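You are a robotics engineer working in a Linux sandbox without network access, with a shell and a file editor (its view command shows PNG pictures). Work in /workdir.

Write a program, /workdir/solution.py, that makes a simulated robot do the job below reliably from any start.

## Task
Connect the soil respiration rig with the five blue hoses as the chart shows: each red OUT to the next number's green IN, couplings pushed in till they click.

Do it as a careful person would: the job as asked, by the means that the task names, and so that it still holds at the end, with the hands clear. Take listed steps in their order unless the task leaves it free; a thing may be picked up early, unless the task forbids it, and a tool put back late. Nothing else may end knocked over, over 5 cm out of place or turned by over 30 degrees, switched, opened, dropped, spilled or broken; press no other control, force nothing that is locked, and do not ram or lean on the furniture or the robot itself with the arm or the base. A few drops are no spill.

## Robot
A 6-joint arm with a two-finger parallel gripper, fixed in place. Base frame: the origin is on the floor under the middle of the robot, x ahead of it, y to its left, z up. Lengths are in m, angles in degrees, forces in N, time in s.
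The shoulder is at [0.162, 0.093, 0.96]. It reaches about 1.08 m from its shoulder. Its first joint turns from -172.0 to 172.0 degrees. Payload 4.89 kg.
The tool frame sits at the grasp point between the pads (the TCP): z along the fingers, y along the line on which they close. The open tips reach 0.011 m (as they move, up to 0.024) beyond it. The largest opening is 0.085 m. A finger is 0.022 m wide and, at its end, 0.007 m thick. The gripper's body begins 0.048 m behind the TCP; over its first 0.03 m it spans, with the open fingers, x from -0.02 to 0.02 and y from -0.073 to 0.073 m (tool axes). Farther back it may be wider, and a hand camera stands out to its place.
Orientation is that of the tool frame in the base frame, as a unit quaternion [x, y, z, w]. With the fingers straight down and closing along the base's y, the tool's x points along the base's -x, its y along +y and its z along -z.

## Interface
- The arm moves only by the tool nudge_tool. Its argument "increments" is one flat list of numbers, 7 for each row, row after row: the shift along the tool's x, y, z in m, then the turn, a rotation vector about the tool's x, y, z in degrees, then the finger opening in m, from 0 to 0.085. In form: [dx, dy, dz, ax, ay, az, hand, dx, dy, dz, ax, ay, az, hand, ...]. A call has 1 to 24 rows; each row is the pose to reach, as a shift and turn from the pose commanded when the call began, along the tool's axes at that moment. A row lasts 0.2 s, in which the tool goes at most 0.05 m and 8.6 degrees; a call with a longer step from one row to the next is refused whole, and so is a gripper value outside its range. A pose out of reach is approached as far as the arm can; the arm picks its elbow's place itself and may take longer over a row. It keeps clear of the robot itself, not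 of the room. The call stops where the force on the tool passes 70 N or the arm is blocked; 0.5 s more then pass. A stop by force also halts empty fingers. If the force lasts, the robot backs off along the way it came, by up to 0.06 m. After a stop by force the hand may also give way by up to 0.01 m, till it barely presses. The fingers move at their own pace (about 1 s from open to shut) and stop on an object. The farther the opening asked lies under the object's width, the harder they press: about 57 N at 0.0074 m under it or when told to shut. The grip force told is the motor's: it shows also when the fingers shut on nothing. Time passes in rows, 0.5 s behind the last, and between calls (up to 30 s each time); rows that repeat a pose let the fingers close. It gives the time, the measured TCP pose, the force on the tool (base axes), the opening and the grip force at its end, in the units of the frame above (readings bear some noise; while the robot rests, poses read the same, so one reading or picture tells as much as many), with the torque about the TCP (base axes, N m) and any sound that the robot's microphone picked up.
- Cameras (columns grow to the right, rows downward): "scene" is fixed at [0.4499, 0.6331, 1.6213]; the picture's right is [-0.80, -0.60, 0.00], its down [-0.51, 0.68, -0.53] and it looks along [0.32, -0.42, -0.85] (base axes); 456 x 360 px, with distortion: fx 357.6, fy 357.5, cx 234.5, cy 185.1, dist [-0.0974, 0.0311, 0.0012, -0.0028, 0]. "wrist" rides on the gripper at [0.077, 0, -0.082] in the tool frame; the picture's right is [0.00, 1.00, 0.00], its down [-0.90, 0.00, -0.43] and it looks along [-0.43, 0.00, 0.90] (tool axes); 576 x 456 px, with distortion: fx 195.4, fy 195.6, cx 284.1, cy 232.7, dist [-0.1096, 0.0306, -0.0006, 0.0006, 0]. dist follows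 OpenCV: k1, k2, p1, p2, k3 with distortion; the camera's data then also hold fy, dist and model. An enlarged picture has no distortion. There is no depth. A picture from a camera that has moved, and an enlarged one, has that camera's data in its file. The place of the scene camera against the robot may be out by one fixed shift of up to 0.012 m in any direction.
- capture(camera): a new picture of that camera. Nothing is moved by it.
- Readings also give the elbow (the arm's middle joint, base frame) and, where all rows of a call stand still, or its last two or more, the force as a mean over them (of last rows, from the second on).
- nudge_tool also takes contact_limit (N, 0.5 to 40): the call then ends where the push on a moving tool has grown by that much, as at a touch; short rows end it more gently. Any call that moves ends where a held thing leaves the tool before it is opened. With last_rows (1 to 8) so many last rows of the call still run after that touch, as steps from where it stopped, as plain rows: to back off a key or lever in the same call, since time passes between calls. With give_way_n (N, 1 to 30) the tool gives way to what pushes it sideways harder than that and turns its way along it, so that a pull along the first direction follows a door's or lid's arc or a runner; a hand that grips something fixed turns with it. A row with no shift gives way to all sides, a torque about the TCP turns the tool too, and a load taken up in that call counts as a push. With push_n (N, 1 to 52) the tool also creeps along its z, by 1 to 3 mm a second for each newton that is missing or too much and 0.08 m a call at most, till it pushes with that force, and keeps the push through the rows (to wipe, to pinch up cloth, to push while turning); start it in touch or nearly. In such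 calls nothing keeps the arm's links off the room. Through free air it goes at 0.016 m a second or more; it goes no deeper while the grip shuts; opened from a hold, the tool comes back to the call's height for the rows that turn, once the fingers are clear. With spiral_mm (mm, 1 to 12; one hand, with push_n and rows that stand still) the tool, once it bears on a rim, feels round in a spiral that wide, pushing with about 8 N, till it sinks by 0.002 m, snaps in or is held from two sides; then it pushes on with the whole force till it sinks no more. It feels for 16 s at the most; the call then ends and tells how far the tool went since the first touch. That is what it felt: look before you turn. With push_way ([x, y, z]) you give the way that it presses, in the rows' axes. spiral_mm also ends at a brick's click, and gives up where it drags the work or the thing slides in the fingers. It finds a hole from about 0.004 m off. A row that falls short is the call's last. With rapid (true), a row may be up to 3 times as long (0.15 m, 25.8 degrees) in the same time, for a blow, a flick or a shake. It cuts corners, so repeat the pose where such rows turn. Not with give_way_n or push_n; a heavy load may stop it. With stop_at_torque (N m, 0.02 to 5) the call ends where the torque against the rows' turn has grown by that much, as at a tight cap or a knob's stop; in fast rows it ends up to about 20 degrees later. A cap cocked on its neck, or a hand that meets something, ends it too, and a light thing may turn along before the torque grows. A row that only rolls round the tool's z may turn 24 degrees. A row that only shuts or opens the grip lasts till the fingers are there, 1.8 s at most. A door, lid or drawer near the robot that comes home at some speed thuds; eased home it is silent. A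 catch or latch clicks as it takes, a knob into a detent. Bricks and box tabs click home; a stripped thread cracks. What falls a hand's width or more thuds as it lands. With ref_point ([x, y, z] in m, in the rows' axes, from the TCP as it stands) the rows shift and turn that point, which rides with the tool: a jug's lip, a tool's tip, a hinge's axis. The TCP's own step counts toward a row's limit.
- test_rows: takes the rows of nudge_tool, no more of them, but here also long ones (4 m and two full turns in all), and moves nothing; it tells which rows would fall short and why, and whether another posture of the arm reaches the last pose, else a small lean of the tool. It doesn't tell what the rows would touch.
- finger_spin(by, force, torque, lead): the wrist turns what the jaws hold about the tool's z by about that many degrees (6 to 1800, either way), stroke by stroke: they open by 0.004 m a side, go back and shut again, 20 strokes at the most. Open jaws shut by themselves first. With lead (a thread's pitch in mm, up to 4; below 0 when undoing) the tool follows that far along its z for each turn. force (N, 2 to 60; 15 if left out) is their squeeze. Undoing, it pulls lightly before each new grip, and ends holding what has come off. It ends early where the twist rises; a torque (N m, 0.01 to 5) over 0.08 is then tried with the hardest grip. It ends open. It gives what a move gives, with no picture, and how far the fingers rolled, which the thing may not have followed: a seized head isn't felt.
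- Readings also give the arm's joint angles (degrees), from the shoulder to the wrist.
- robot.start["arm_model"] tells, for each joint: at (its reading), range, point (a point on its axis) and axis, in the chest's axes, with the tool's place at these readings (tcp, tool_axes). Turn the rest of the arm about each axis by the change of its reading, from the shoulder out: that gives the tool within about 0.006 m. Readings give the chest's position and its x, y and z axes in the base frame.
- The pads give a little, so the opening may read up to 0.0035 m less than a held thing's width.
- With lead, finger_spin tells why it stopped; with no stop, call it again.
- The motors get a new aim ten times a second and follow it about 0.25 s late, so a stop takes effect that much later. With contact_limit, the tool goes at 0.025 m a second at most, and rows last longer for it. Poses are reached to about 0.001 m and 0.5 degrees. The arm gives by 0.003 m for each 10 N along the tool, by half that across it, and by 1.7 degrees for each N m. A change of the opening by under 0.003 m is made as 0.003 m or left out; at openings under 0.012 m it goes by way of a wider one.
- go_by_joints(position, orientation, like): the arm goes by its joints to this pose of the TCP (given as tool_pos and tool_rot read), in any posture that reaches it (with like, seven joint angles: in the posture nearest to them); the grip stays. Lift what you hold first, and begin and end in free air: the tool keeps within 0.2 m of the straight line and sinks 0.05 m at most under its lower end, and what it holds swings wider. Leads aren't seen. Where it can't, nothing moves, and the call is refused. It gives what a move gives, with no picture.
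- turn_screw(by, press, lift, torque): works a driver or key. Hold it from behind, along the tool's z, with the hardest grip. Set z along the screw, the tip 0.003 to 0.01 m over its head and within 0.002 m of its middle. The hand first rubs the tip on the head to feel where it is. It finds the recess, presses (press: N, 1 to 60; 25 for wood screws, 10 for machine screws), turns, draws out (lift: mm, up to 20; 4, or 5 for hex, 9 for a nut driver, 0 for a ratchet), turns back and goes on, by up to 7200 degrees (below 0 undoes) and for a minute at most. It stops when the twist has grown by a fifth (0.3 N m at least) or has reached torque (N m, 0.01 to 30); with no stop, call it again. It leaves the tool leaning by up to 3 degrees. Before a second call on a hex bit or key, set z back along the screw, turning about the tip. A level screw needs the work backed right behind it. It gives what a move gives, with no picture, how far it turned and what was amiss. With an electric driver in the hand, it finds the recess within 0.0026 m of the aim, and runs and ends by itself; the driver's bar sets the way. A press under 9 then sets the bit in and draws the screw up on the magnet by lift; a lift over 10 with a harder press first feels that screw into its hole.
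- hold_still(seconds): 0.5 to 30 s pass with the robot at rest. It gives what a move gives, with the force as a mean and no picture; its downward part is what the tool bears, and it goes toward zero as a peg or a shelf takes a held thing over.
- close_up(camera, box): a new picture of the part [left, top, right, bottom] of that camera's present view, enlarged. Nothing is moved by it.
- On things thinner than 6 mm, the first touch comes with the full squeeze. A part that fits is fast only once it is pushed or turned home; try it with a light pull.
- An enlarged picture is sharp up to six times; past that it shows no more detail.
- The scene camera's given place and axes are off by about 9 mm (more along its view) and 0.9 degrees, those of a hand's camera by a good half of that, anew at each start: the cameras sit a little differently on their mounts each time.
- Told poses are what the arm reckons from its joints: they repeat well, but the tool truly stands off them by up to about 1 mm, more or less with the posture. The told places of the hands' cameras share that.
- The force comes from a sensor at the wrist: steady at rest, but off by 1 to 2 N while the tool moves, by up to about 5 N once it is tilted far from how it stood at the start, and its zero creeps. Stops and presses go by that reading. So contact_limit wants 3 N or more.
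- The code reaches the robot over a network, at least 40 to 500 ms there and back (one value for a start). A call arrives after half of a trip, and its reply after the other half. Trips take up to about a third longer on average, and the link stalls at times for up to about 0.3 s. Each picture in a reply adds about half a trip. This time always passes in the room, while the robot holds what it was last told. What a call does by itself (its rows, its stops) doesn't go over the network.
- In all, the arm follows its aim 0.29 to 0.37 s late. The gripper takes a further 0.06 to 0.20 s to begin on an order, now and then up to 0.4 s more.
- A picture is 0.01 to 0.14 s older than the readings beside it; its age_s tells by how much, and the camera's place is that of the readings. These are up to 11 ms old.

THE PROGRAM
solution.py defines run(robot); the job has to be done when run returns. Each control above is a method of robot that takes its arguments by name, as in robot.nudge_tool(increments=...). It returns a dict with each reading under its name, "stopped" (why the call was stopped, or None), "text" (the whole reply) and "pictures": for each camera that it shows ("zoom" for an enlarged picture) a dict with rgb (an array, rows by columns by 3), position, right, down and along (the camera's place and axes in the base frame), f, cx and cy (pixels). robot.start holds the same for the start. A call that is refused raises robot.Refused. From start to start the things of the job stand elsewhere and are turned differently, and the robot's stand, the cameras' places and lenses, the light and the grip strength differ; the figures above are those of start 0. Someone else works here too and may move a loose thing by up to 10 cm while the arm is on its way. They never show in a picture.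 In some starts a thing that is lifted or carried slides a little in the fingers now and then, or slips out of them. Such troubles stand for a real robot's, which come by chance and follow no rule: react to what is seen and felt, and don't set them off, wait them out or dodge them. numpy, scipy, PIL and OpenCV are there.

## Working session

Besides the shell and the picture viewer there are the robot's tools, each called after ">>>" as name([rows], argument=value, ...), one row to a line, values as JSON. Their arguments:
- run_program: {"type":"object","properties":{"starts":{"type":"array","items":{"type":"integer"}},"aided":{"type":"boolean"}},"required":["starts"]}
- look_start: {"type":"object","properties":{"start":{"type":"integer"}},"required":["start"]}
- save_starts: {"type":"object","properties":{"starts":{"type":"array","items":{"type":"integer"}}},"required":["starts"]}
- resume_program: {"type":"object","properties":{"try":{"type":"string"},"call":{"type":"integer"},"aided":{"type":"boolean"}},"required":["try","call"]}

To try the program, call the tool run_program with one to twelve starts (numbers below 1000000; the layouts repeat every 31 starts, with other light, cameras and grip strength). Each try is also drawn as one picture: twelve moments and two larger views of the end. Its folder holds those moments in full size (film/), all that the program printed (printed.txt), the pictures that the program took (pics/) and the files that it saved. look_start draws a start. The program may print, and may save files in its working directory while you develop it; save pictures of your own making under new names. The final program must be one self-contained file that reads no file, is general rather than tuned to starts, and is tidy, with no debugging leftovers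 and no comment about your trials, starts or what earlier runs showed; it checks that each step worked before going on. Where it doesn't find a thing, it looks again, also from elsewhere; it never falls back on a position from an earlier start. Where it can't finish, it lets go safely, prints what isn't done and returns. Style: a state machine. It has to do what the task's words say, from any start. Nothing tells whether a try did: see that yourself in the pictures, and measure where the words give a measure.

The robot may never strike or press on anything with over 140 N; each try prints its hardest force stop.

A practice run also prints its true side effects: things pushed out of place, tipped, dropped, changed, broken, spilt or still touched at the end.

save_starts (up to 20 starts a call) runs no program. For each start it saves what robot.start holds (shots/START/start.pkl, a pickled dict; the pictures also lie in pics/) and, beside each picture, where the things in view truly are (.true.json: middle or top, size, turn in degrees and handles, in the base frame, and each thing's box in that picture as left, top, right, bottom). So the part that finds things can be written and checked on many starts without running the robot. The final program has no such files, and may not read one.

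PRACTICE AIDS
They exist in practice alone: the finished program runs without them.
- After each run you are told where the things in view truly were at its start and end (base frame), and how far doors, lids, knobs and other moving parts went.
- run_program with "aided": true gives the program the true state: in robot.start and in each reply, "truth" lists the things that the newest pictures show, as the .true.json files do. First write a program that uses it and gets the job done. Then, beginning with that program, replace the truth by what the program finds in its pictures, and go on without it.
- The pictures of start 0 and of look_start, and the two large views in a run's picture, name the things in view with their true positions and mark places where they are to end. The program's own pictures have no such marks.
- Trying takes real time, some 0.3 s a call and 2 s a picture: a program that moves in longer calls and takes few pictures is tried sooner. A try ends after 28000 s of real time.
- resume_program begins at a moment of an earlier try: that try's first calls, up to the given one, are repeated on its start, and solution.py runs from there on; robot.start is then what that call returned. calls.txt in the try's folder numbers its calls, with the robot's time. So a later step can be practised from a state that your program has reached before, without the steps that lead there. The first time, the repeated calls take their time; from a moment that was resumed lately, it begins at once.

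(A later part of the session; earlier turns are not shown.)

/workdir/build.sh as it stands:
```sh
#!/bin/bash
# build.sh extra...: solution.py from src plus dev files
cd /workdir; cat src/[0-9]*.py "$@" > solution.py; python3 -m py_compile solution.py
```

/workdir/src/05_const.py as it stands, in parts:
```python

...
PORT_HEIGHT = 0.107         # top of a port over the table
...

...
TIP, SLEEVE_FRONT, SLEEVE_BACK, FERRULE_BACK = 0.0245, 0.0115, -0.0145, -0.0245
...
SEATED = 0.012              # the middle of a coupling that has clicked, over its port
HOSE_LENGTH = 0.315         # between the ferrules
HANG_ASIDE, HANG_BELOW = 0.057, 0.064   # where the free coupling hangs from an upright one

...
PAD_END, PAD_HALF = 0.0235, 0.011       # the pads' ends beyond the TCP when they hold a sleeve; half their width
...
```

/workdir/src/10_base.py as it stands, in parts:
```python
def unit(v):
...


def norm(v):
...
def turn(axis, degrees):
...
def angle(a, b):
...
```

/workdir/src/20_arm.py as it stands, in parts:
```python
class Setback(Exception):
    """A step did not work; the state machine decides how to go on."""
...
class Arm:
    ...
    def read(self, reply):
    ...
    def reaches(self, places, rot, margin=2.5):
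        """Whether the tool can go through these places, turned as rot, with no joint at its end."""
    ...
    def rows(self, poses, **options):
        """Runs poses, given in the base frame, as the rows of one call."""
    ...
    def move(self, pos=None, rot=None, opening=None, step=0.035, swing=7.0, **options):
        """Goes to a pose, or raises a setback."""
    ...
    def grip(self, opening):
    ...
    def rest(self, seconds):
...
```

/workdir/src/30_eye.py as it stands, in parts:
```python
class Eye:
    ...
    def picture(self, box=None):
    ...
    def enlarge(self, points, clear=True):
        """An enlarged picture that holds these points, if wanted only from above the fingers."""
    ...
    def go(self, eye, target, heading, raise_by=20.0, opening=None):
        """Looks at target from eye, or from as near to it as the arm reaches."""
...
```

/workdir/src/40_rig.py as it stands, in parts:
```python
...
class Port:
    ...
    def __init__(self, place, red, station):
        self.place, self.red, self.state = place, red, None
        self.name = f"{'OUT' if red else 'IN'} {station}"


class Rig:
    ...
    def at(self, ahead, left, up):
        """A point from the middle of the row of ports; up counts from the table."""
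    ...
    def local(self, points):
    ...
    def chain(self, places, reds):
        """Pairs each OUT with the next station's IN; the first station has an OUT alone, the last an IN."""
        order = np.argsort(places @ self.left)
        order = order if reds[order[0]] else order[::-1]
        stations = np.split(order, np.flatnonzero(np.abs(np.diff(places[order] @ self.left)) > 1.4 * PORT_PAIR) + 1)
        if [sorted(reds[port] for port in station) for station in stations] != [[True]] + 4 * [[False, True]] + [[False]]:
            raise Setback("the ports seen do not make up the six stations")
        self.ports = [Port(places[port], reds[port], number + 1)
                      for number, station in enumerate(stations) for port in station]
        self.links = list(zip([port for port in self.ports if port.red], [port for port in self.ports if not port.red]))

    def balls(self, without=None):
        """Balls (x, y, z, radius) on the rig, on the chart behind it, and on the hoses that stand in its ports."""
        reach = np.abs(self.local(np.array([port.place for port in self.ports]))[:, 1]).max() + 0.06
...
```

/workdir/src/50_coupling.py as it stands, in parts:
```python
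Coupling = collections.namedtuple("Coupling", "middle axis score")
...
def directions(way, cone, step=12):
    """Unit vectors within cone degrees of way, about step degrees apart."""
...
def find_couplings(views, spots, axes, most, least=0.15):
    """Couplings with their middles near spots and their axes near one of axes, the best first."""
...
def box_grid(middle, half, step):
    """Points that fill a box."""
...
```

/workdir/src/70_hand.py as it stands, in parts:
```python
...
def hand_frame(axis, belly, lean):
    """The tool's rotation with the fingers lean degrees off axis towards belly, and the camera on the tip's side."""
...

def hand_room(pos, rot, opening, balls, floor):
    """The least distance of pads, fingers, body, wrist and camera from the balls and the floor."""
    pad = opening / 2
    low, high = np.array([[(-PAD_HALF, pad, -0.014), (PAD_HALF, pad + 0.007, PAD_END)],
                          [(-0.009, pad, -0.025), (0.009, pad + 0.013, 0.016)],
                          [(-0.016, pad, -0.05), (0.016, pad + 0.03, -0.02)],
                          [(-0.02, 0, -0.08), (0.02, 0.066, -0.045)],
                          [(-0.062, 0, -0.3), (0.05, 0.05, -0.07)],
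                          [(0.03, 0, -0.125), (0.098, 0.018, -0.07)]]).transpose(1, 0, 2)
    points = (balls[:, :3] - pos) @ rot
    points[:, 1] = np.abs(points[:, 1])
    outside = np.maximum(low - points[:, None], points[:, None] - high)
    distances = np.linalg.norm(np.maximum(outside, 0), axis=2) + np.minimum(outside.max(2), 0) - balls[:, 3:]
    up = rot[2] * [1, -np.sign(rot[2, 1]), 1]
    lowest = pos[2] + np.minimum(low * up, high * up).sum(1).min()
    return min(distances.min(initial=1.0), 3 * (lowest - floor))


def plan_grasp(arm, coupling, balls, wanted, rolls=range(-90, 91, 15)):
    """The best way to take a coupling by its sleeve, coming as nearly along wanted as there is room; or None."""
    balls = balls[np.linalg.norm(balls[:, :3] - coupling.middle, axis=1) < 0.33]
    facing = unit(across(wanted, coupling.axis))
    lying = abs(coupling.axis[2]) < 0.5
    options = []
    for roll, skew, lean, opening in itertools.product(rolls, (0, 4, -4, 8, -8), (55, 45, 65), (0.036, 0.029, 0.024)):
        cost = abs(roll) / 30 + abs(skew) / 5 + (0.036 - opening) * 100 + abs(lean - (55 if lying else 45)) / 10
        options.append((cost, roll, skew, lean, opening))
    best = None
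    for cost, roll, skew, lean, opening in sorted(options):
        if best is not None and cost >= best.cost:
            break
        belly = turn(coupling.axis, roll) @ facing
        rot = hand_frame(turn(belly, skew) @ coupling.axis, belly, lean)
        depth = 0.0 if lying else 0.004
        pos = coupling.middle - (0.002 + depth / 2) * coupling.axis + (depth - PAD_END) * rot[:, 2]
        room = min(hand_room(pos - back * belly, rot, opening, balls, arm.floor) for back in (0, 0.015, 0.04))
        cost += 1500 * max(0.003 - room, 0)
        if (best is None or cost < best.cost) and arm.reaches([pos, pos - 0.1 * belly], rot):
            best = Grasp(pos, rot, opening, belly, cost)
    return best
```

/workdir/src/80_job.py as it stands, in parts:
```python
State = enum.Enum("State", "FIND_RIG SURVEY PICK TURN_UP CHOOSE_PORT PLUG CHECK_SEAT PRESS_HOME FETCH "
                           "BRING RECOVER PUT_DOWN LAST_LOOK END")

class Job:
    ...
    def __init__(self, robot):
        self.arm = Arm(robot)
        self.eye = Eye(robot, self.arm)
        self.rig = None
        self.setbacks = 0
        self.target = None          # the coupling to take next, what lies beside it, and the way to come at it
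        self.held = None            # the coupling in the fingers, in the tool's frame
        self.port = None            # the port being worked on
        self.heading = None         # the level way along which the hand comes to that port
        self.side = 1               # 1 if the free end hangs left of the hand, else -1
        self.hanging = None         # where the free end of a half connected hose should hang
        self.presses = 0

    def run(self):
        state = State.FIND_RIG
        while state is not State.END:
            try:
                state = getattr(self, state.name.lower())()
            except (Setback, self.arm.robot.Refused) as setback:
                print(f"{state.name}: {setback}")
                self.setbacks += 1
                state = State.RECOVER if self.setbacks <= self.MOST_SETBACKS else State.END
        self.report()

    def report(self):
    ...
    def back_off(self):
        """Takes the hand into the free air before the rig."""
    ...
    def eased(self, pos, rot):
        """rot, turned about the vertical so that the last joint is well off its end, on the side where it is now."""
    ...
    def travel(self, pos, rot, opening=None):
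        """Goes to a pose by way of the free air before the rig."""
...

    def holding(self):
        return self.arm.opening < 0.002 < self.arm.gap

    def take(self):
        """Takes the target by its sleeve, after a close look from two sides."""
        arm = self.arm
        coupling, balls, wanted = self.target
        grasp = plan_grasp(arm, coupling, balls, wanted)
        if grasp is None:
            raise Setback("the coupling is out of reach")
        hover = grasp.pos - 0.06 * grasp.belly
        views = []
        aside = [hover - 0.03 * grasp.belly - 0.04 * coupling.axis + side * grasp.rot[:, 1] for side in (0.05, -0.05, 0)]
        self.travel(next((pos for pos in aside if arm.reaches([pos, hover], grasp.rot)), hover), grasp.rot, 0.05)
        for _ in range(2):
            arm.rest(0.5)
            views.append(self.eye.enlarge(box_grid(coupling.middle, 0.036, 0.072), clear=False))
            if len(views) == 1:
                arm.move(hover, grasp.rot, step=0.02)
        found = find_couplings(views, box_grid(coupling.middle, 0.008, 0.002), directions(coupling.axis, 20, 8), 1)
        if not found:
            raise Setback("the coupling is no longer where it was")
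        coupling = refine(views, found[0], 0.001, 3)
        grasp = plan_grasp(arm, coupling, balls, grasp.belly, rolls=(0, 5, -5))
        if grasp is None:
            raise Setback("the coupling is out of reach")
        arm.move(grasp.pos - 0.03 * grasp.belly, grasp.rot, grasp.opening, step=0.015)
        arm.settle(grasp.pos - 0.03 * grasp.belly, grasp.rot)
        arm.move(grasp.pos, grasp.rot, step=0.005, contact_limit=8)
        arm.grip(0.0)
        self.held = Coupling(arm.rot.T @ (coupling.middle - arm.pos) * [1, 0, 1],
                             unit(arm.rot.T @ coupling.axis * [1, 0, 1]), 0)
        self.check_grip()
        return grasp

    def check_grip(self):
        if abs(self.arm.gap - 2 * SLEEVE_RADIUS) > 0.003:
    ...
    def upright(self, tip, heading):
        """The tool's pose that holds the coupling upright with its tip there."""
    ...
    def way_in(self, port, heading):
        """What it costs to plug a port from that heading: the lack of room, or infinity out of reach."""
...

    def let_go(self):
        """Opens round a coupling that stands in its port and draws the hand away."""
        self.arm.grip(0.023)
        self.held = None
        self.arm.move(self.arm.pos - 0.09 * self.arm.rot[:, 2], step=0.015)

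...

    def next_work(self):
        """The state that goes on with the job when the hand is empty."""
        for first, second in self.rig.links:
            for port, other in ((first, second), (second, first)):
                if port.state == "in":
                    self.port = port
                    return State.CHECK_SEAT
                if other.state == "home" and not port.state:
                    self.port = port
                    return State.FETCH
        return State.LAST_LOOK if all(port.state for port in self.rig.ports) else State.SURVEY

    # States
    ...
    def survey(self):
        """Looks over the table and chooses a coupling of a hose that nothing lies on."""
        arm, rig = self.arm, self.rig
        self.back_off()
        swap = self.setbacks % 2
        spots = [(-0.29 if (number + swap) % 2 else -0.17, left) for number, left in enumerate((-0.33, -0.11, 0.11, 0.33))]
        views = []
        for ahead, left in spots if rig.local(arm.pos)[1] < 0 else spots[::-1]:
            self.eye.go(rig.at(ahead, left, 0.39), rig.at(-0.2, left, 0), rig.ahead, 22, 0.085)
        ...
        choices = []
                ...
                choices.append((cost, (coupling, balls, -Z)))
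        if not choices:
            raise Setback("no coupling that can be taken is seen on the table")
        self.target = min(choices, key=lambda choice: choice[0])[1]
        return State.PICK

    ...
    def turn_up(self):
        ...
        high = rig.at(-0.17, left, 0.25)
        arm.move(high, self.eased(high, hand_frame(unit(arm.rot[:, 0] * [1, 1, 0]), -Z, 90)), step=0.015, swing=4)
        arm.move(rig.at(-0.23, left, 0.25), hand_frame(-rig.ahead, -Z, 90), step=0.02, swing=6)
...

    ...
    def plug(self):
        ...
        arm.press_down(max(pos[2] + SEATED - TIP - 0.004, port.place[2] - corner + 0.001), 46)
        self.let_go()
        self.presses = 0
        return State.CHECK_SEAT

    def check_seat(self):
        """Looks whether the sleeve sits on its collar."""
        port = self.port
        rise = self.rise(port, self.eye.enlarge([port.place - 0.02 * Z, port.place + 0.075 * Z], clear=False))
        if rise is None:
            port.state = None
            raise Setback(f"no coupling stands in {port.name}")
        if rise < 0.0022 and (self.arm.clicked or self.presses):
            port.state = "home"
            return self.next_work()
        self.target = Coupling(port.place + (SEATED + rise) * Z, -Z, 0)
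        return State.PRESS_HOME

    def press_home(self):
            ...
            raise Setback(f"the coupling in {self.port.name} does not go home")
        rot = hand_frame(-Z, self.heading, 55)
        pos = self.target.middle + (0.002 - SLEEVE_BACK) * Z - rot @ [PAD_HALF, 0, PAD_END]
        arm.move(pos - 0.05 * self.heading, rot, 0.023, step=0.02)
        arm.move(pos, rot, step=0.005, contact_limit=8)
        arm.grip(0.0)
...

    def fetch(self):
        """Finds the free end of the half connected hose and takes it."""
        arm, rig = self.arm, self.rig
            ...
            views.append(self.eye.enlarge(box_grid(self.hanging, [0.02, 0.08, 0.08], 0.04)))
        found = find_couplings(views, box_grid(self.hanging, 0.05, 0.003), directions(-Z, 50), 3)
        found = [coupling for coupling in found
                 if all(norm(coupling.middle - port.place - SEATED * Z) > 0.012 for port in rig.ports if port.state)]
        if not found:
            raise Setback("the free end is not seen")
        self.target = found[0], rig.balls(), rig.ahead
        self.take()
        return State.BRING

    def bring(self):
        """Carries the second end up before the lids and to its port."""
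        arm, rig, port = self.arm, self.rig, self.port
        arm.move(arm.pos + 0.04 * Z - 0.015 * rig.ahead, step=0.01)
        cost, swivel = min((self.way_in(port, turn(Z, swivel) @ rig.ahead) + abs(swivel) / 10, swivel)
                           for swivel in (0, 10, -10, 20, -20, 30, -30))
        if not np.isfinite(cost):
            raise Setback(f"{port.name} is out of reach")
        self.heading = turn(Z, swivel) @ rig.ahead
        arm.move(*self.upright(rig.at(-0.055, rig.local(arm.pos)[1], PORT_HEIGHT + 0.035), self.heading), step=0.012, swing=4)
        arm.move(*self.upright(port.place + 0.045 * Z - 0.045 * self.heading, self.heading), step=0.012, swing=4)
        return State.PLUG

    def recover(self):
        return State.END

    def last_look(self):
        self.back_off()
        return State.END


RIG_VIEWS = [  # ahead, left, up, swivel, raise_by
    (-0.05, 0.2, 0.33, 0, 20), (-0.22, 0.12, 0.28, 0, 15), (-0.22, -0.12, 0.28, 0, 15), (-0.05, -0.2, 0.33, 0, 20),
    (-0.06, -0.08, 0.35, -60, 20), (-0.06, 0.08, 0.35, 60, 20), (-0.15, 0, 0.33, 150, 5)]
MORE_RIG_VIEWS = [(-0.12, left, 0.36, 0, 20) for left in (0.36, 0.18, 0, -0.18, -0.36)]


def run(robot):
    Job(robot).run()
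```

View /workdir/pics/m.png

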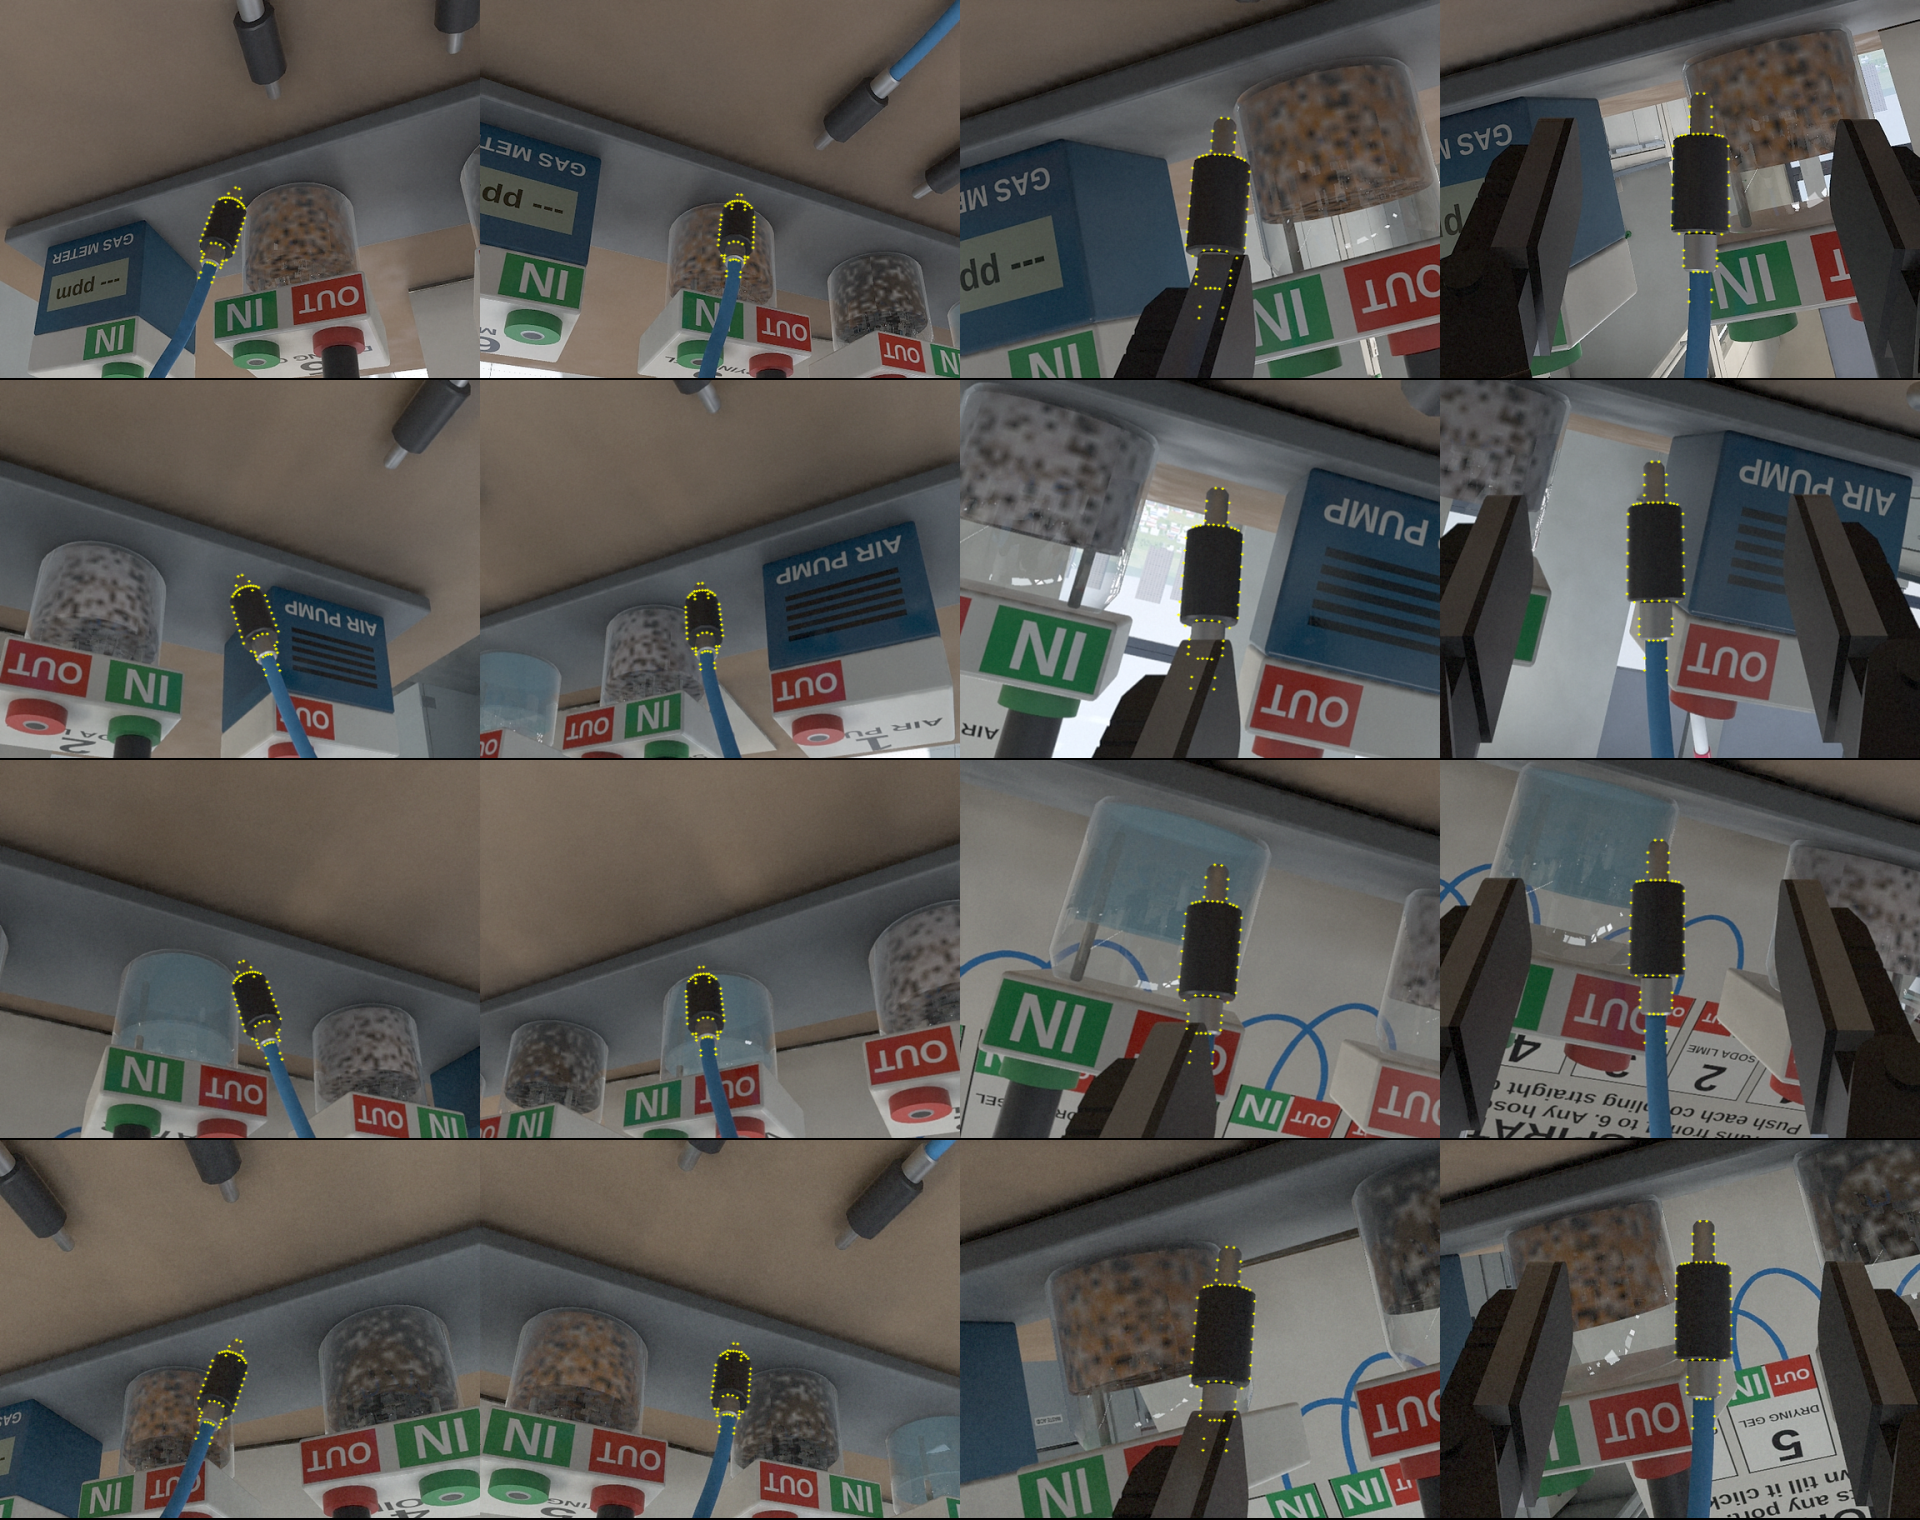

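```bash
cd /workdir && cp -r src src_v1 && python3 - <<'E'
import re
p='src/80_job.py'; s=open(p).read()
def rep(a,b,cnt=1):
    global s
    assert s.count(a)==cnt,(a,s.count(a)); s=s.replace(a,b)
rep('''"BRING RECOVER PUT_DOWN LAST_LOOK END")''','''"BRING SEARCH RECOVER PUT_DOWN HANG_BACK LAST_LOOK END")''')
rep('''        self.presses = 0

    def run(self):
        state = State.FIND_RIG
        while state is not State.END:
            try:
                state = getattr(self, state.name.lower())()
            except (Setback, self.arm.robot.Refused) as setback:
                print(f"{state.name}: {setback}")
                self.setbacks += 1
                state = State.RECOVER if self.setbacks <= self.MOST_SETBACKS else State.END
        self.report()
''','''        self.failed = None          # the state that had the last setback
        self.presses = 0
        self.last_looks = 0

    def run(self):
        state = State.FIND_RIG
        while state is not State.END and self.setbacks < self.MOST_SETBACKS + 4:
            try:
                state = getattr(self, state.name.lower())()
            except (Setback, self.arm.robot.Refused) as setback:
                print(f"{state.name}: {setback}")
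                self.setbacks += 1
                self.failed, state = state, State.RECOVER
        self.report()
''')
rep('''        self.hanging = None         # where the free end of a half connected hose should hang
''','''        self.hanging = None         # where the free end of the half connected hose should hang
''')
rep('''for side in (0.05, -0.05, 0)]
        self.travel(next((pos for pos in aside if arm.reaches([pos, hover], grasp.rot)), hover), grasp.rot, 0.05)''',
'''for side in (0.03, -0.03, 0)]
        self.travel(next((pos for pos in aside if arm.reaches([pos, hover], grasp.rot)), hover), grasp.rot, 0.075)''')
rep('''        self.held = Coupling(arm.rot.T @ (coupling.middle - arm.pos) * [1, 0, 1],
                             unit(arm.rot.T @ coupling.axis * [1, 0, 1]), 0)
        self.check_grip()
        return grasp
''','''        self.check_grip()
        self.held = Coupling(arm.rot.T @ (coupling.middle - arm.pos) * [1, 0, 1],
                             unit(arm.rot.T @ coupling.axis * [1, 0, 1]), 0)
''')
rep('''    def holding(self):
        return self.arm.opening < 0.002 < self.arm.gap

''','')
rep('''    def let_go(self):
        """Opens round a coupling that stands in its port and draws the hand away."""
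''','''    def choose_heading(self):
        """Sets the heading nearest to straight ahead that leaves room at the port."""
        cost, swivel = min((self.way_in(self.port, turn(Z, swivel) @ self.rig.ahead) + abs(swivel) / 10, swivel)
                           for swivel in (0, 10, -10, 20, -20, 30, -30))
        if not np.isfinite(cost):
            raise Setback(f"{self.port.name} is out of reach")
        self.heading = turn(Z, swivel) @ self.rig.ahead

    def let_go(self):
        """Opens round a coupling and draws the hand away along the fingers."""
''')
rep('''    def next_work(self):
        """The state that goes on with the job when the hand is empty."""
        for first, second in self.rig.links:
            for port, other in ((first, second), (second, first)):
                if port.state == "in":
                    self.port = port
                    return State.CHECK_SEAT
                if other.state == "home" and not port.state:
                    self.port = port
                    return State.FETCH
        return State.LAST_LOOK if all(port.state for port in self.rig.ports) else State.SURVEY
''','''    def unplugged(self, couplings):
        """Those of the couplings that stand in no port."""
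        return [coupling for coupling in couplings
                if all(norm(coupling.middle - port.place - SEATED * Z) > 0.012 for port in self.rig.ports if port.state)]

    def next_work(self):
        """The state that goes on with the job when the hand is empty."""
        ports = self.rig.ports
        for state, waiting in ((State.CHECK_SEAT, [port for port in ports if port.state == "in"]),
                               (State.FETCH, [port for port in ports if port.mate.state and not port.state])):
            if waiting:
                self.port = waiting[0]
                return state
        self.port = None
        return State.LAST_LOOK if all(port.state for port in ports) else State.SURVEY
''')
rep('''        if not choices:
            raise Setback("no coupling that can be taken is seen on the table")
''','''        if not choices:
            return State.SEARCH
''')
rep('''        port = self.port
        rise = self.rise(port, self.eye.enlarge([port.place - 0.02 * Z, port.place + 0.075 * Z], clear=False))
        if rise is None:
            port.state = None
            raise Setback(f"no coupling stands in {port.name}")
        if rise < 0.0022 and (self.arm.clicked or self.presses):
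            port.state = "home"
            return self.next_work()
''','''        port, rise = self.port, None
        for swivel in (None, 12, -12)[norm(self.arm.pos - port.place) > 0.14:]:
            if swivel is not None:
                self.back_off()
                heading = turn(Z, swivel) @ self.rig.ahead
                self.eye.go(port.place - 0.21 * heading + 0.08 * Z, port.place, heading, 10, 0.085)
            rise = self.rise(port, self.eye.enlarge([port.place - 0.02 * Z, port.place + 0.075 * Z], clear=False))
            if rise is not None:
                break
        else:
            port.state = None
            raise Setback(f"no coupling stands in {port.name}")
        if rise < MOST_RISE and (self.arm.clicked or self.presses):
            port.state, self.arm.clicked, self.presses = "home", False, 0
            return self.next_work()
''')
rep('''        self.let_go()
        self.presses = 0
        return State.CHECK_SEAT
''','''        self.let_go()
        return State.CHECK_SEAT
''')
rep('''        rot = hand_frame(-Z, self.heading, 55)
        pos = self.target.middle + (0.002 - SLEEVE_BACK) * Z - rot @ [PAD_HALF, 0, PAD_END]
        arm.move(pos - 0.05 * self.heading, rot, 0.023, step=0.02)
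''','''        axis = turn(Y, 55) @ Z
        self.held = Coupling([PAD_HALF, 0, PAD_END] + (0.002 - SLEEVE_BACK) * axis, axis, 0)
        self.choose_heading()
        pos, rot = self.upright(self.target.middle - TIP * Z, self.heading)
        self.travel(pos - 0.05 * self.heading, rot, 0.023)
''')
rep('''        found = find_couplings(views, box_grid(self.hanging, 0.05, 0.003), directions(-Z, 50), 3)
        found = [coupling for coupling in found
                 if all(norm(coupling.middle - port.place - SEATED * Z) > 0.012 for port in rig.ports if port.state)]
        if not found:
            raise Setback("the free end is not seen")
        self.target = found[0], rig.balls(), rig.ahead
        self.take()
        return State.BRING
''','''        found = self.unplugged(find_couplings(views, box_grid(self.hanging, 0.04, 0.003), directions(-Z, 50), 3, 0.22))
        if not found:
            return State.SEARCH
        self.target = found[0], rig.balls(), rig.ahead
        return State.BRING
''')
rep('''        """Finds the free end of the half connected hose and takes it."""''','''        """Finds the free end of the half connected hose."""''')
i=s.index('    def bring(self):'); j=s.index('RIG_VIEWS = [')
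s=s[:i]+'''    def bring(self):
        """Takes the second end and carries it up before the lids and to its port."""
        arm, rig, port = self.arm, self.rig, self.port
        self.take()
        arm.move(arm.pos + 0.04 * Z - 0.015 * rig.ahead, step=0.01)
        self.choose_heading()
        for tip in (rig.at(-0.055, rig.local(arm.pos)[1], PORT_HEIGHT + 0.035), port.place + 0.045 * (Z - self.heading)):
            arm.move(*self.upright(tip, self.heading), step=0.012, swing=4)
        return State.PLUG

    def search(self):
        """Looks round the rig for a coupling that hangs or lies elsewhere than expected."""
        arm, rig = self.arm, self.rig
        self.back_off()
        balls = rig.balls()
        for left in (-0.24, 0, 0.24) if self.port is None else [rig.local(self.port.mate.place)[1]]:
            spots = rig.at(*(box_grid(0, [0.13, 0.15, 0.07], 0.004) + [-0.02, left, 0.076]).T)
            views, found = [], []
            for ahead, aside, up in ((-0.26, 0.1, 0.25), (-0.26, -0.1, 0.25), (-0.14, 0, 0.38)):
                self.eye.go(rig.at(ahead, left + aside, up), rig.at(-0.02, left, 0.07), rig.ahead, 20, 0.085)
                views.append(self.eye.picture([127, 0, 449, 255]))
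            for pair in itertools.combinations(views, 2):
                found += self.unplugged(find_couplings(pair, spots, directions(Z, 180), 10, 0.22))
            for coupling in sorted(found, key=lambda coupling: -coupling.score):
                wanted = unit(rig.ahead - Z)
                if (self.port is None or rig.local(coupling.middle)[2] > 0.02) and plan_grasp(arm, coupling, balls, wanted):
                    self.target = coupling, balls, wanted
                    return State.PICK if self.port is None else State.BRING
        raise Setback("no free coupling that can be taken is seen")

    def recover(self):
        """Empties the hand and takes it into the free air; the job then goes on from what is known."""
        arm, port = self.arm, self.port
        if self.rig is None:
            return State.FIND_RIG if self.setbacks < self.MOST_SETBACKS else State.END
        arm.rest(0.5)
        if self.held is not None and arm.gap > 0.003 and self.setbacks < self.MOST_SETBACKS + 3:
            if port is None or not port.state:
                return State.HANG_BACK if port is not None and port.mate.state else State.PUT_DOWN
        if self.failed is State.PLUG:
            port.state = "in"
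        if arm.opening < 0.02:
            arm.grip(0.023)
        self.held = None
        self.back_off()
        return self.next_work() if self.setbacks < self.MOST_SETBACKS else State.END

    def put_down(self):
        """Lays the held hose on the table, along the row of ports."""
        arm, rig = self.arm, self.rig
        arm.move(arm.pos + 0.02 * Z, step=0.01)
        self.back_off()
        side = 1 if rig.local(arm.pos)[1] < 0 else -1
        high = rig.at(-0.2, -0.1 * side, 0.25)
        arm.move(high, self.eased(high, hand_frame(unit(rotate_down(arm.rot)), -Z, 90)), step=0.02, swing=5)
        rot = hand_frame(unit(side * rig.left + 0.4 * rig.ahead), -Z, 55)
        arm.move(high, rot, swing=5)
        arm.move(rig.at(-0.13, 0.16 * side, 0.07), rot, step=0.015)
        arm.rows([(arm.pos - 0.004 * row * Z, rot) for row in range(1, 10)], contact_limit=5)
        self.let_go()
        self.failed = None
        return State.RECOVER

    def hang_back(self):
        """Brings the second end back before the rig and lets it hang there."""
        arm, rig = self.arm, self.rig
        arm.move(arm.pos + 0.02 * Z, step=0.01)
        _, left, up = rig.local(arm.pos)
        between = rig.local(self.port.place + self.port.mate.place - rig.middle)[1] / 2
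        arm.move(rig.at(-0.08, left, up), step=0.012)
        arm.move(rig.at(-0.08, between, 0.1), step=0.012)
        self.let_go()
        self.failed = None
        return State.RECOVER

    def last_look(self):
        """Looks at all couplings once more; one that isn't plainly on its seat is seen to again."""
        rig = self.rig
        self.back_off()
        self.last_looks += 1
        groups = [rig.ports[:3], rig.ports[3:7], rig.ports[7:]]
        for group in sorted(groups, key=lambda group: norm(group[0].place - self.arm.pos)):
            middle = np.mean([port.place for port in group], 0)
            self.eye.go(middle - 0.23 * rig.ahead + 0.08 * Z, middle, rig.ahead, 10, 0.085)
            view = self.eye.enlarge([port.place + side * rig.left + up * Z for port in group
                                     for side, up in ((-0.02, -0.02), (0.02, 0.075))])
            for port in group:
                rise = self.rise(port, view)
                if rise is None or rise > MOST_RISE:
                    port.state = "in"
        if self.last_looks < 3 and any(port.state == "in" for port in rig.ports):
            return self.next_work()
        self.back_off()
        return State.END


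'''+s[j:]
s=s.replace("between = rig.local(self.port.place + self.port.mate.place - rig.middle)[1] / 2","between = rig.local((self.port.place + self.port.mate.place) / 2)[1]")
s=s.replace("hand_frame(unit(rotate_down(arm.rot)), -Z, 90)","fingers_down(arm.rot)")
s=s.replace("hand_frame(unit(arm.rot[:, 0] * [1, 1, 0]), -Z, 90)","fingers_down(arm.rot)")
open(p,'w').write(s)

p='src/70_hand.py'; s=open(p).read()
rep('''def hand_room(''','''def fingers_down(rot):
    """rot, tilted by the shortest way till the fingers point down."""
    return turn(np.cross(rot[:, 2], -Z) + 1e-9, angle(rot[:, 2], -Z)) @ rot


def hand_room(''')
rep('''        if (best is None or cost < best.cost) and arm.reaches''','''        if room > -0.008 and (best is None or cost < best.cost) and arm.reaches''')
open(p,'w').write(s)
p='src/40_rig.py'; s=open(p).read()
rep('''        self.place, self.red, self.state = place, red, None
''','''        self.place, self.red, self.state, self.mate = place, red, None, None
''')
rep('''if not port.red]))
''','''if not port.red]))
        for first, second in self.links:
            first.mate, second.mate = second, first
''')
open(p,'w').write(s)
p='src/05_const.py'; s=open(p).read()
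rep('''HOSE_LENGTH''','''MOST_RISE = 0.0022          # a coupling seen higher than this over its seat has not clicked
HOSE_LENGTH''')
open(p,'w').write(s)
E
./build.sh dev.py
```

```text
(no output)
```

>>> run_program(starts=[10,3,6,17], aided=true)

```text
start 10: the program ran to its end; ended at 968 s after 608 calls; force stops 0; side effects: none; picture: runs/021_start10/film.png
truly, at the start (base frame, m): air hose middle [0.568, 0.539, 0.744]; hose coupling middle [0.665, 0.58, 0.748], turned -87.0 degrees; hose coupling middle [0.668, 0.508, 0.748], turned -87.0 degrees; air hose middle [0.587, 0.362, 0.744]; hose coupling middle [0.686, 0.398, 0.748], turned -90.0 degrees; hose coupling middle [0.686, 0.326, 0.748], turned -90.0 degrees; air hose middle [0.549, 0.225, 0.744]; hose coupling middle [0.652, 0.203, 0.748], turned -122.0 degrees; hose coupling middle [0.614, 0.142, 0.748], turned -122.0 degrees; air hose middle [0.58, 0.087, 0.744]; hose coupling middle [0.682, 0.112, 0.748], turned -96.0 degrees; hose coupling middle [0.674, 0.04, 0.748], turned -96.0 degrees; air hose middle [0.506, -0.116, 0.744]; hose coupling middle [0.592, -0.055, 0.748], turned -75.0 degrees; hose coupling middle [0.611, -0.125, 0.748], turned -75.0 degrees; soil respiration rig middle [0.78, 0.2, 0.793], turned -90.0 degrees
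truly, at the end (base frame, m): air hose middle [0.763, 0.299, 0.955]; hose coupling middle [0.76, 0.239, 0.859], turned 131.0 degrees; hose coupling middle [0.76, 0.356, 0.859], turned 138.0 degrees; air hose middle [0.764, -0.017, 0.955]; hose coupling middle [0.76, -0.075, 0.859], turned 63.0 degrees; hose coupling middle [0.76, 0.042, 0.859], turned 48.0 degrees; air hose middle [0.764, 0.221, 0.955]; hose coupling middle [0.76, 0.161, 0.859], turned 127.0 degrees; hose coupling middle [0.76, 0.279, 0.859], turned 129.0 degrees; air hose middle [0.766, 0.06, 0.955]; hose coupling middle [0.76, 0.003, 0.859], turned 71.0 degrees; hose coupling middle [0.76, 0.12, 0.859], turned 55.0 degrees; air hose middle [0.764, 0.437, 0.957]; hose coupling middle [0.76, 0.397, 0.859], turned 129.0 degrees; hose coupling middle [0.76, 0.475, 0.859], turned 130.0 degrees; soil respiration rig middle [0.78, 0.2, 0.793], turned -90.0 degrees
PLUG: the coupling is not seen in the fingers
spirals 4 presses 0 home 10

start 3: the program ran to its end; ended at 1449 s after 775 calls; force stops 0; side effects: none; picture: runs/021_start3/film.png
truly, at the start (base frame, m): air hose middle [0.536, 0.449, 0.744]; hose coupling middle [0.633, 0.49, 0.748], turned -87.0 degrees; hose coupling middle [0.637, 0.418, 0.748], turned -87.0 degrees; air hose middle [0.536, 0.276, 0.744]; hose coupling middle [0.639, 0.296, 0.748], turned -99.0 degrees; hose coupling middle [0.628, 0.225, 0.748], turned -99.0 degrees; air hose middle [0.532, 0.099, 0.747]; hose coupling middle [0.621, 0.157, 0.748], turned -76.0 degrees; hose coupling middle [0.634, 0.09, 0.748], turned -74.0 degrees; air hose middle [0.549, 0.023, 0.747]; hose coupling middle [0.645, -0.001, 0.749], turned -124.0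 degrees; hose coupling middle [0.626, -0.047, 0.748], turned -114.0 degrees; air hose middle [0.564, -0.151, 0.744]; hose coupling middle [0.661, -0.112, 0.748], turned -88.0 degrees; hose coupling middle [0.663, -0.184, 0.748], turned -88.0 degrees
truly, at the end (base frame, m): air hose middle [0.764, 0.251, 0.955]; hose coupling middle [0.76, 0.189, 0.859], turned 146.0 degrees; hose coupling middle [0.76, 0.307, 0.859], turned 115.0 degrees; air hose middle [0.764, -0.067, 0.955]; hose coupling middle [0.76, -0.125, 0.859], turned 53.0 degrees; hose coupling middle [0.76, -0.007, 0.859], turned 54.0 degrees; air hose middle [0.76, 0.021, 0.957]; hose coupling middle [0.744, -0.05, 0.864], turned 67.0 degrees; hose coupling middle [0.76, 0.071, 0.859], turned 58.0 degrees; air hose middle [0.759, 0.165, 0.943]; hose coupling middle [0.76, 0.111, 0.859], turned -98.0 degrees; hose coupling middle [0.76, 0.228, 0.859], turned -100.0 degrees; air hose middle [0.764, 0.388, 0.957]; hose coupling middle [0.76, 0.347, 0.859], turned 127.0 degrees; hose coupling middle [0.76, 0.425, 0.859], turned 117.0 degrees; soil respiration rig middle [0.78, 0.15, 0.793], turned -90.0 degrees
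  heard thud call 345
BRING: the coupling is no longer where it was
CHECK_SEAT: no coupling stands in IN 5
CHECK_SEAT: no coupling stands in IN 5
spirals 5 presses 2 home 10

start 6: the program ran to its end; ended at 1141 s after 628 calls; force stops 0; side effects: none; picture: runs/021_start6/film.png
truly, at the start (base frame, m): air hose middle [0.583, 0.662, 0.744]; hose coupling middle [0.687, 0.654, 0.748], turned -115.0 degrees; hose coupling middle [0.658, 0.588, 0.748], turned -114.0 degrees; air hose middle [0.595, 0.396, 0.744]; hose coupling middle [0.67, 0.469, 0.748], turned -66.0 degrees; hose coupling middle [0.7, 0.403, 0.748], turned -66.0 degrees; air hose middle [0.607, 0.235, 0.744]; hose coupling middle [0.693, 0.294, 0.748], turned -75.0 degrees; hose coupling middle [0.709, 0.234, 0.748], turned -69.0 degrees; air hose middle [0.591, 0.059, 0.75]; hose coupling middle [0.676, 0.1, 0.749], turned 131.0 degrees; hose coupling middle [0.683, 0.075, 0.749], turned 84.0 degrees; air hose middle [0.625, 0.01, 0.744]; hose coupling middle [0.73, 0.013, 0.748], turned -108.0 degrees; hose coupling middle [0.707, -0.056, 0.748], turned -108.0 degrees
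truly, at the end (base frame, m): air hose middle [0.812, 0.613, 0.811]; hose coupling middle [0.794, 0.51, 0.848], turned 153.0 degrees; hose coupling middle [0.737, 0.548, 0.751], turned 130.0 degrees; air hose middle [0.807, 0.534, 0.957]; hose coupling middle [0.81, 0.575, 0.859], turned -46.0 degrees; hose coupling middle [0.81, 0.497, 0.859], turned -44.0 degrees; air hose middle [0.815, 0.082, 0.955]; hose coupling middle [0.81, 0.025, 0.859], turned 70.0 degrees; hose coupling middle [0.81, 0.142, 0.859], turned 38.0 degrees; air hose middle [0.756, 0.195, 0.922]; hose coupling middle [0.81, 0.221, 0.863], turned -149.0 degrees; hose coupling middle [0.762, 0.195, 0.801], turned -149.0 degrees; air hose middle [0.625, 0.01, 0.744]; hose coupling middle [0.73, 0.013, 0.748], turned -108.0 degrees; hose coupling middle [0.707, -0.056, 0.748], turned -108.0 degrees; soil respiration rig middle [0.83, 0.3, 0.793], turned -90.0 degrees
CHECK_SEAT: no coupling stands in IN 2
PLUG: the arm stopped in row 3: the force on the tool changed by as much as was asked
  heard thud call 334
CHECK_SEAT: no coupling stands in OUT 4
PICK: the coupling is no longer where it was
PLUG: the arm stopped in row 3: the force on the tool changed by as much as was asked
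PRESS_HOME: the arm fell short of a pose
RECOVER: the arm fell short of a pose
RECOVER: the arm fell short of a pose
RECOVER: the arm fell short of a pose
RECOVER: the arm fell short of a pose
RECOVER: the arm fell short of a pose
RECOVER: the arm fell short of a pose
RECOVER: the arm fell short of a pose
RECOVER: the arm fell short of a pose
RECOVER: the arm fell short of a pose
RECOVER: the arm fell short of a pose
RECOVER: the arm fell short of a pose
RECOVER: the arm fell short of a pose
RECOVER: the arm fell short of a pose
RECOVER: the arm fell short of a pose
RECOVER: the arm fell short of a pose
RECOVER: the arm fell short of a pose
RECOVER: the arm fell short of a pose
RECOVER: the arm fell short of a pose
Not done: OUT 2 to IN 3.
Not done: OUT 3 to IN 4.
Not done: OUT 4 to IN 5.
spirals 4 presses 1 home 4

start 17: the program ran to its end; ended at 784 s after 558 calls; force stops 0; side effects: none; picture: runs/021_start17/film.png
truly, at the start (base frame, m): air hose middle [0.649, 0.495, 0.744]; hose coupling middle [0.729, 0.561, 0.748], turned -69.0 degrees; hose coupling middle [0.747, 0.51, 0.748], turned -61.0 degrees; air hose middle [0.724, 0.438, 0.749]; hose coupling middle [0.798, 0.363, 0.748], turned -154.0 degrees; hose coupling middle [0.737, 0.336, 0.748], turned -151.0 degrees; air hose middle [0.681, 0.299, 0.744]; hose coupling middle [0.781, 0.268, 0.748], turned -128.0 degrees; hose coupling middle [0.737, 0.211, 0.748], turned -127.0 degrees; air hose middle [0.652, 0.114, 0.744]; hose coupling middle [0.748, 0.159, 0.748], turned -95.0 degrees; hose coupling middle [0.741, 0.087, 0.748], turned -95.0 degrees; air hose middle [0.543, 0.067, 0.743]; hose coupling middle [0.643, 0.098, 0.748], turned -93.0 degrees; hose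 coupling middle [0.64, 0.026, 0.748], turned -93.0 degrees
truly, at the end (base frame, m): air hose middle [0.863, 0.349, 0.956]; hose coupling middle [0.86, 0.289, 0.859], turned 105.0 degrees; hose coupling middle [0.86, 0.407, 0.86], turned 105.0 degrees; air hose middle [0.864, 0.267, 0.955]; hose coupling middle [0.86, 0.211, 0.859], turned 46.0 degrees; hose coupling middle [0.86, 0.328, 0.859], turned 41.0 degrees; air hose middle [0.864, 0.033, 0.955]; hose coupling middle [0.86, -0.025, 0.859], turned 52.0 degrees; hose coupling middle [0.86, 0.092, 0.859], turned 47.0 degrees; air hose middle [0.855, 0.503, 0.95]; hose coupling middle [0.86, 0.447, 0.859], turned 123.0 degrees; hose coupling middle [0.86, 0.525, 0.859], turned 125.0 degrees; air hose middle [0.864, 0.11, 0.955]; hose coupling middle [0.86, 0.053, 0.859], turned 64.0 degrees; hose coupling middle [0.86, 0.17, 0.859], turned 49.0 degrees; soil respiration rig middle [0.88, 0.25, 0.793], turned -90.0 degrees
spirals 0 presses 0 home 10
```

```bash
cd /workdir; grep -n -A200 "FETCH call" runs/021_start3/log.txt | sed -n '28,130p' | cut -c1-150
```

```text
42-  press 18 -1.5  left [4. 3. 0.]
43-  press 46 0.3 click left [8. 2. 2.]
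44-CHECK_SEAT call 250 t 444
45-  rise IN 6 0.2 [0.859]
46-SURVEY call 251 t 444
47-  table 7 burden [5, 5, -8, 6, -8, 6, 6]
48-PICK call 264 t 463
49-  close 0.48 [0.632 0.492 0.747] [-1.   1.6 -1.2] t88/90
50-TURN_UP call 277 t 500
51-  held 0.51 moved [ 1.5  1.4 -1.9] lean 73 err [-1.3  1.8  0.4] t8/4
52-CHOOSE_PORT call 286 t 521
53-PLUG call 288 t 529
54-  held 0.53 moved [-0.3 -0.1  2.1] lean 69 err [0.3 1.6 0.6] t4/4
55-  press 18 -1.3  left [-2.  0.  2.]
56-  press 46 -0.1  left [-2.  1.  2.]
57-CHECK_SEAT call 311 t 566
58-  rise IN 3 3.5 [0.863]
59-PRESS_HOME call 312 t 566
60-  press 52 8.0 click left [1. 2. 2.]
61-CHECK_SEAT call 329 t 600
62-  rise IN 3 0.0 [0.859]
63:FETCH call 330 t 600
64-SEARCH call 336 t 611
65-BRING call 343 t 621
66-  heard thud call 345
67-BRING: the coupling is no longer where it was
68-RECOVER call 351 t 640
69:FETCH call 353 t 644
70-BRING call 358 t 652
71-  close 0.52 [0.695 0.224 0.773] [-0.7  1.4 -0.2] t14/15
72-PLUG call 372 t 682
73-  held 0.49 moved [-2.3  1.3  3.5] lean 44 err [ 5.2  1.  -0.7] t0/3
74-  press 18 4.5  left [ 0.  2. -0.]
75-  spiral [0.0043, 0.0006, -0.0036]  it sank and bears again, or call 386
76-  press 18 -2.0  left [0. 2. 0.]
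77-  press 46 1.9 click left [2. 2. 2.]
78-CHECK_SEAT call 403 t 738
79-  rise OUT 2 0.2 [0.859]
80-SURVEY call 404 t 738
81-  table 5 burden [6, 5, 5, 6, 6]
82-PICK call 417 t 757
83-  close 0.48 [0.634 0.091 0.749] [-0.3  0.9  1.1] t93/91
84-TURN_UP call 430 t 793
85-  held 0.59 moved [-0.1  1.  -0.7] lean 56 err [0.  1.2 1.2] t0/0
86-CHOOSE_PORT call 439 t 812
87-PLUG call 442 t 820
88-  held 0.56 moved [ 0.5 -0.1 -0.4] lean 56 err [-1.6  1.   1. ] t0/1
89-  press 18 -1.0  left [2. 5. 2.]
90-  press 46 4.1 click left [2. 5. 2.]
91-CHECK_SEAT call 460 t 849
92-  rise OUT 4 0.8 [0.859]
93:FETCH call 461 t 849
94-BRING call 467 t 860
95-  close 0.64 [0.743 0.021 0.802] [-0.8  1.1  0.7] t17/17
96-PLUG call 482 t 891
97-  held 0.53 moved [-2.1  1.2  4. ] lean 41 err [3.8 0.7 0.1] t4/3
98-  press 18 4.4  left [1. 2. 0.]
99-  spiral [-0.0034, -0.0044, -0.0079]  it sank and bears again, or call 496
100-  press 18 -3.2  left [ 0.  3. -1.]
101-  press 46 5.6  left [ 0.  2. -1.]
102-CHECK_SEAT call 510 t 948
103-  rise IN 5 None []
104-  rise IN 5 None []
105-  rise IN 5 None []
106-CHECK_SEAT: no coupling stands in IN 5
107-RECOVER call 517 t 957
108:FETCH call 519 t 961
109-BRING call 524 t 969
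110-  close 0.59 [0.742 0.016 0.787] [-0.8  1.5  0.9] t16/17
111-PLUG call 539 t 1000
112-  held 0.53 moved [-3.7  1.4  4.8] lean 44 err [ 4.8  1.1 -0.5] t1/3
113-  press 18 4.6  left [0. 2. 0.]
114-  spiral [-0.0042, -0.004, -0.0075]  it sank and bears again, or call 553
115-  press 18 -2.6  left [ 1.  2. -1.]
116-  press 46 5.7  left [ 1.  2. -0.]
117-CHECK_SEAT call 567 t 1056
118-  rise IN 5 None [0.864]
119-  rise IN 5 -1.0 [0.864]
120-PRESS_HOME call 571 t 1060
121-  press 52 0.3  left [-4.  3. -0.]
122-CHECK_SEAT call 592 t 1097
123-  rise IN 5 None []
124-  rise IN 5 None []
125-  rise IN 5 None []
126-CHECK_SEAT: no coupling stands in IN 5
127-RECOVER call 599 t 1106
128:FETCH call 601 t 1110
129-BRING call 606 t 1118
130-  close 0.62 [0.743 0.021 0.788] [-1.3  1.5  0.3] t18/19
131-PLUG call 621 t 1149
132-  held 0.53 moved [-4.1  1.5  5.9] lean 45 err [ 6.   1.3 -0.5] t1/3
133-  press 18 4.1  left [1. 2. 0.]
134-  spiral [-0.0056, -0.002, -0.0074]  it sank and bears again, or call 635
135-  press 18 -2.5  left [0. 2. 0.]
136-  press 46 7.0  left [1. 2. 2.]
137-CHECK_SEAT call 648 t 1203
138-  rise IN 5 None [0.864]
139-  rise IN 5 -1.0 [0.864]
140-SURVEY call 652 t 1207
141-  table 3 burden [-8, -8, -8]
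142-PICK call 665 t 1224
143-  close 0.44 [ 0.557 -0.009  0.75 ] [ 0.1  1.6 -0.2] t97/98
144-TURN_UP call 677 t 1257
```

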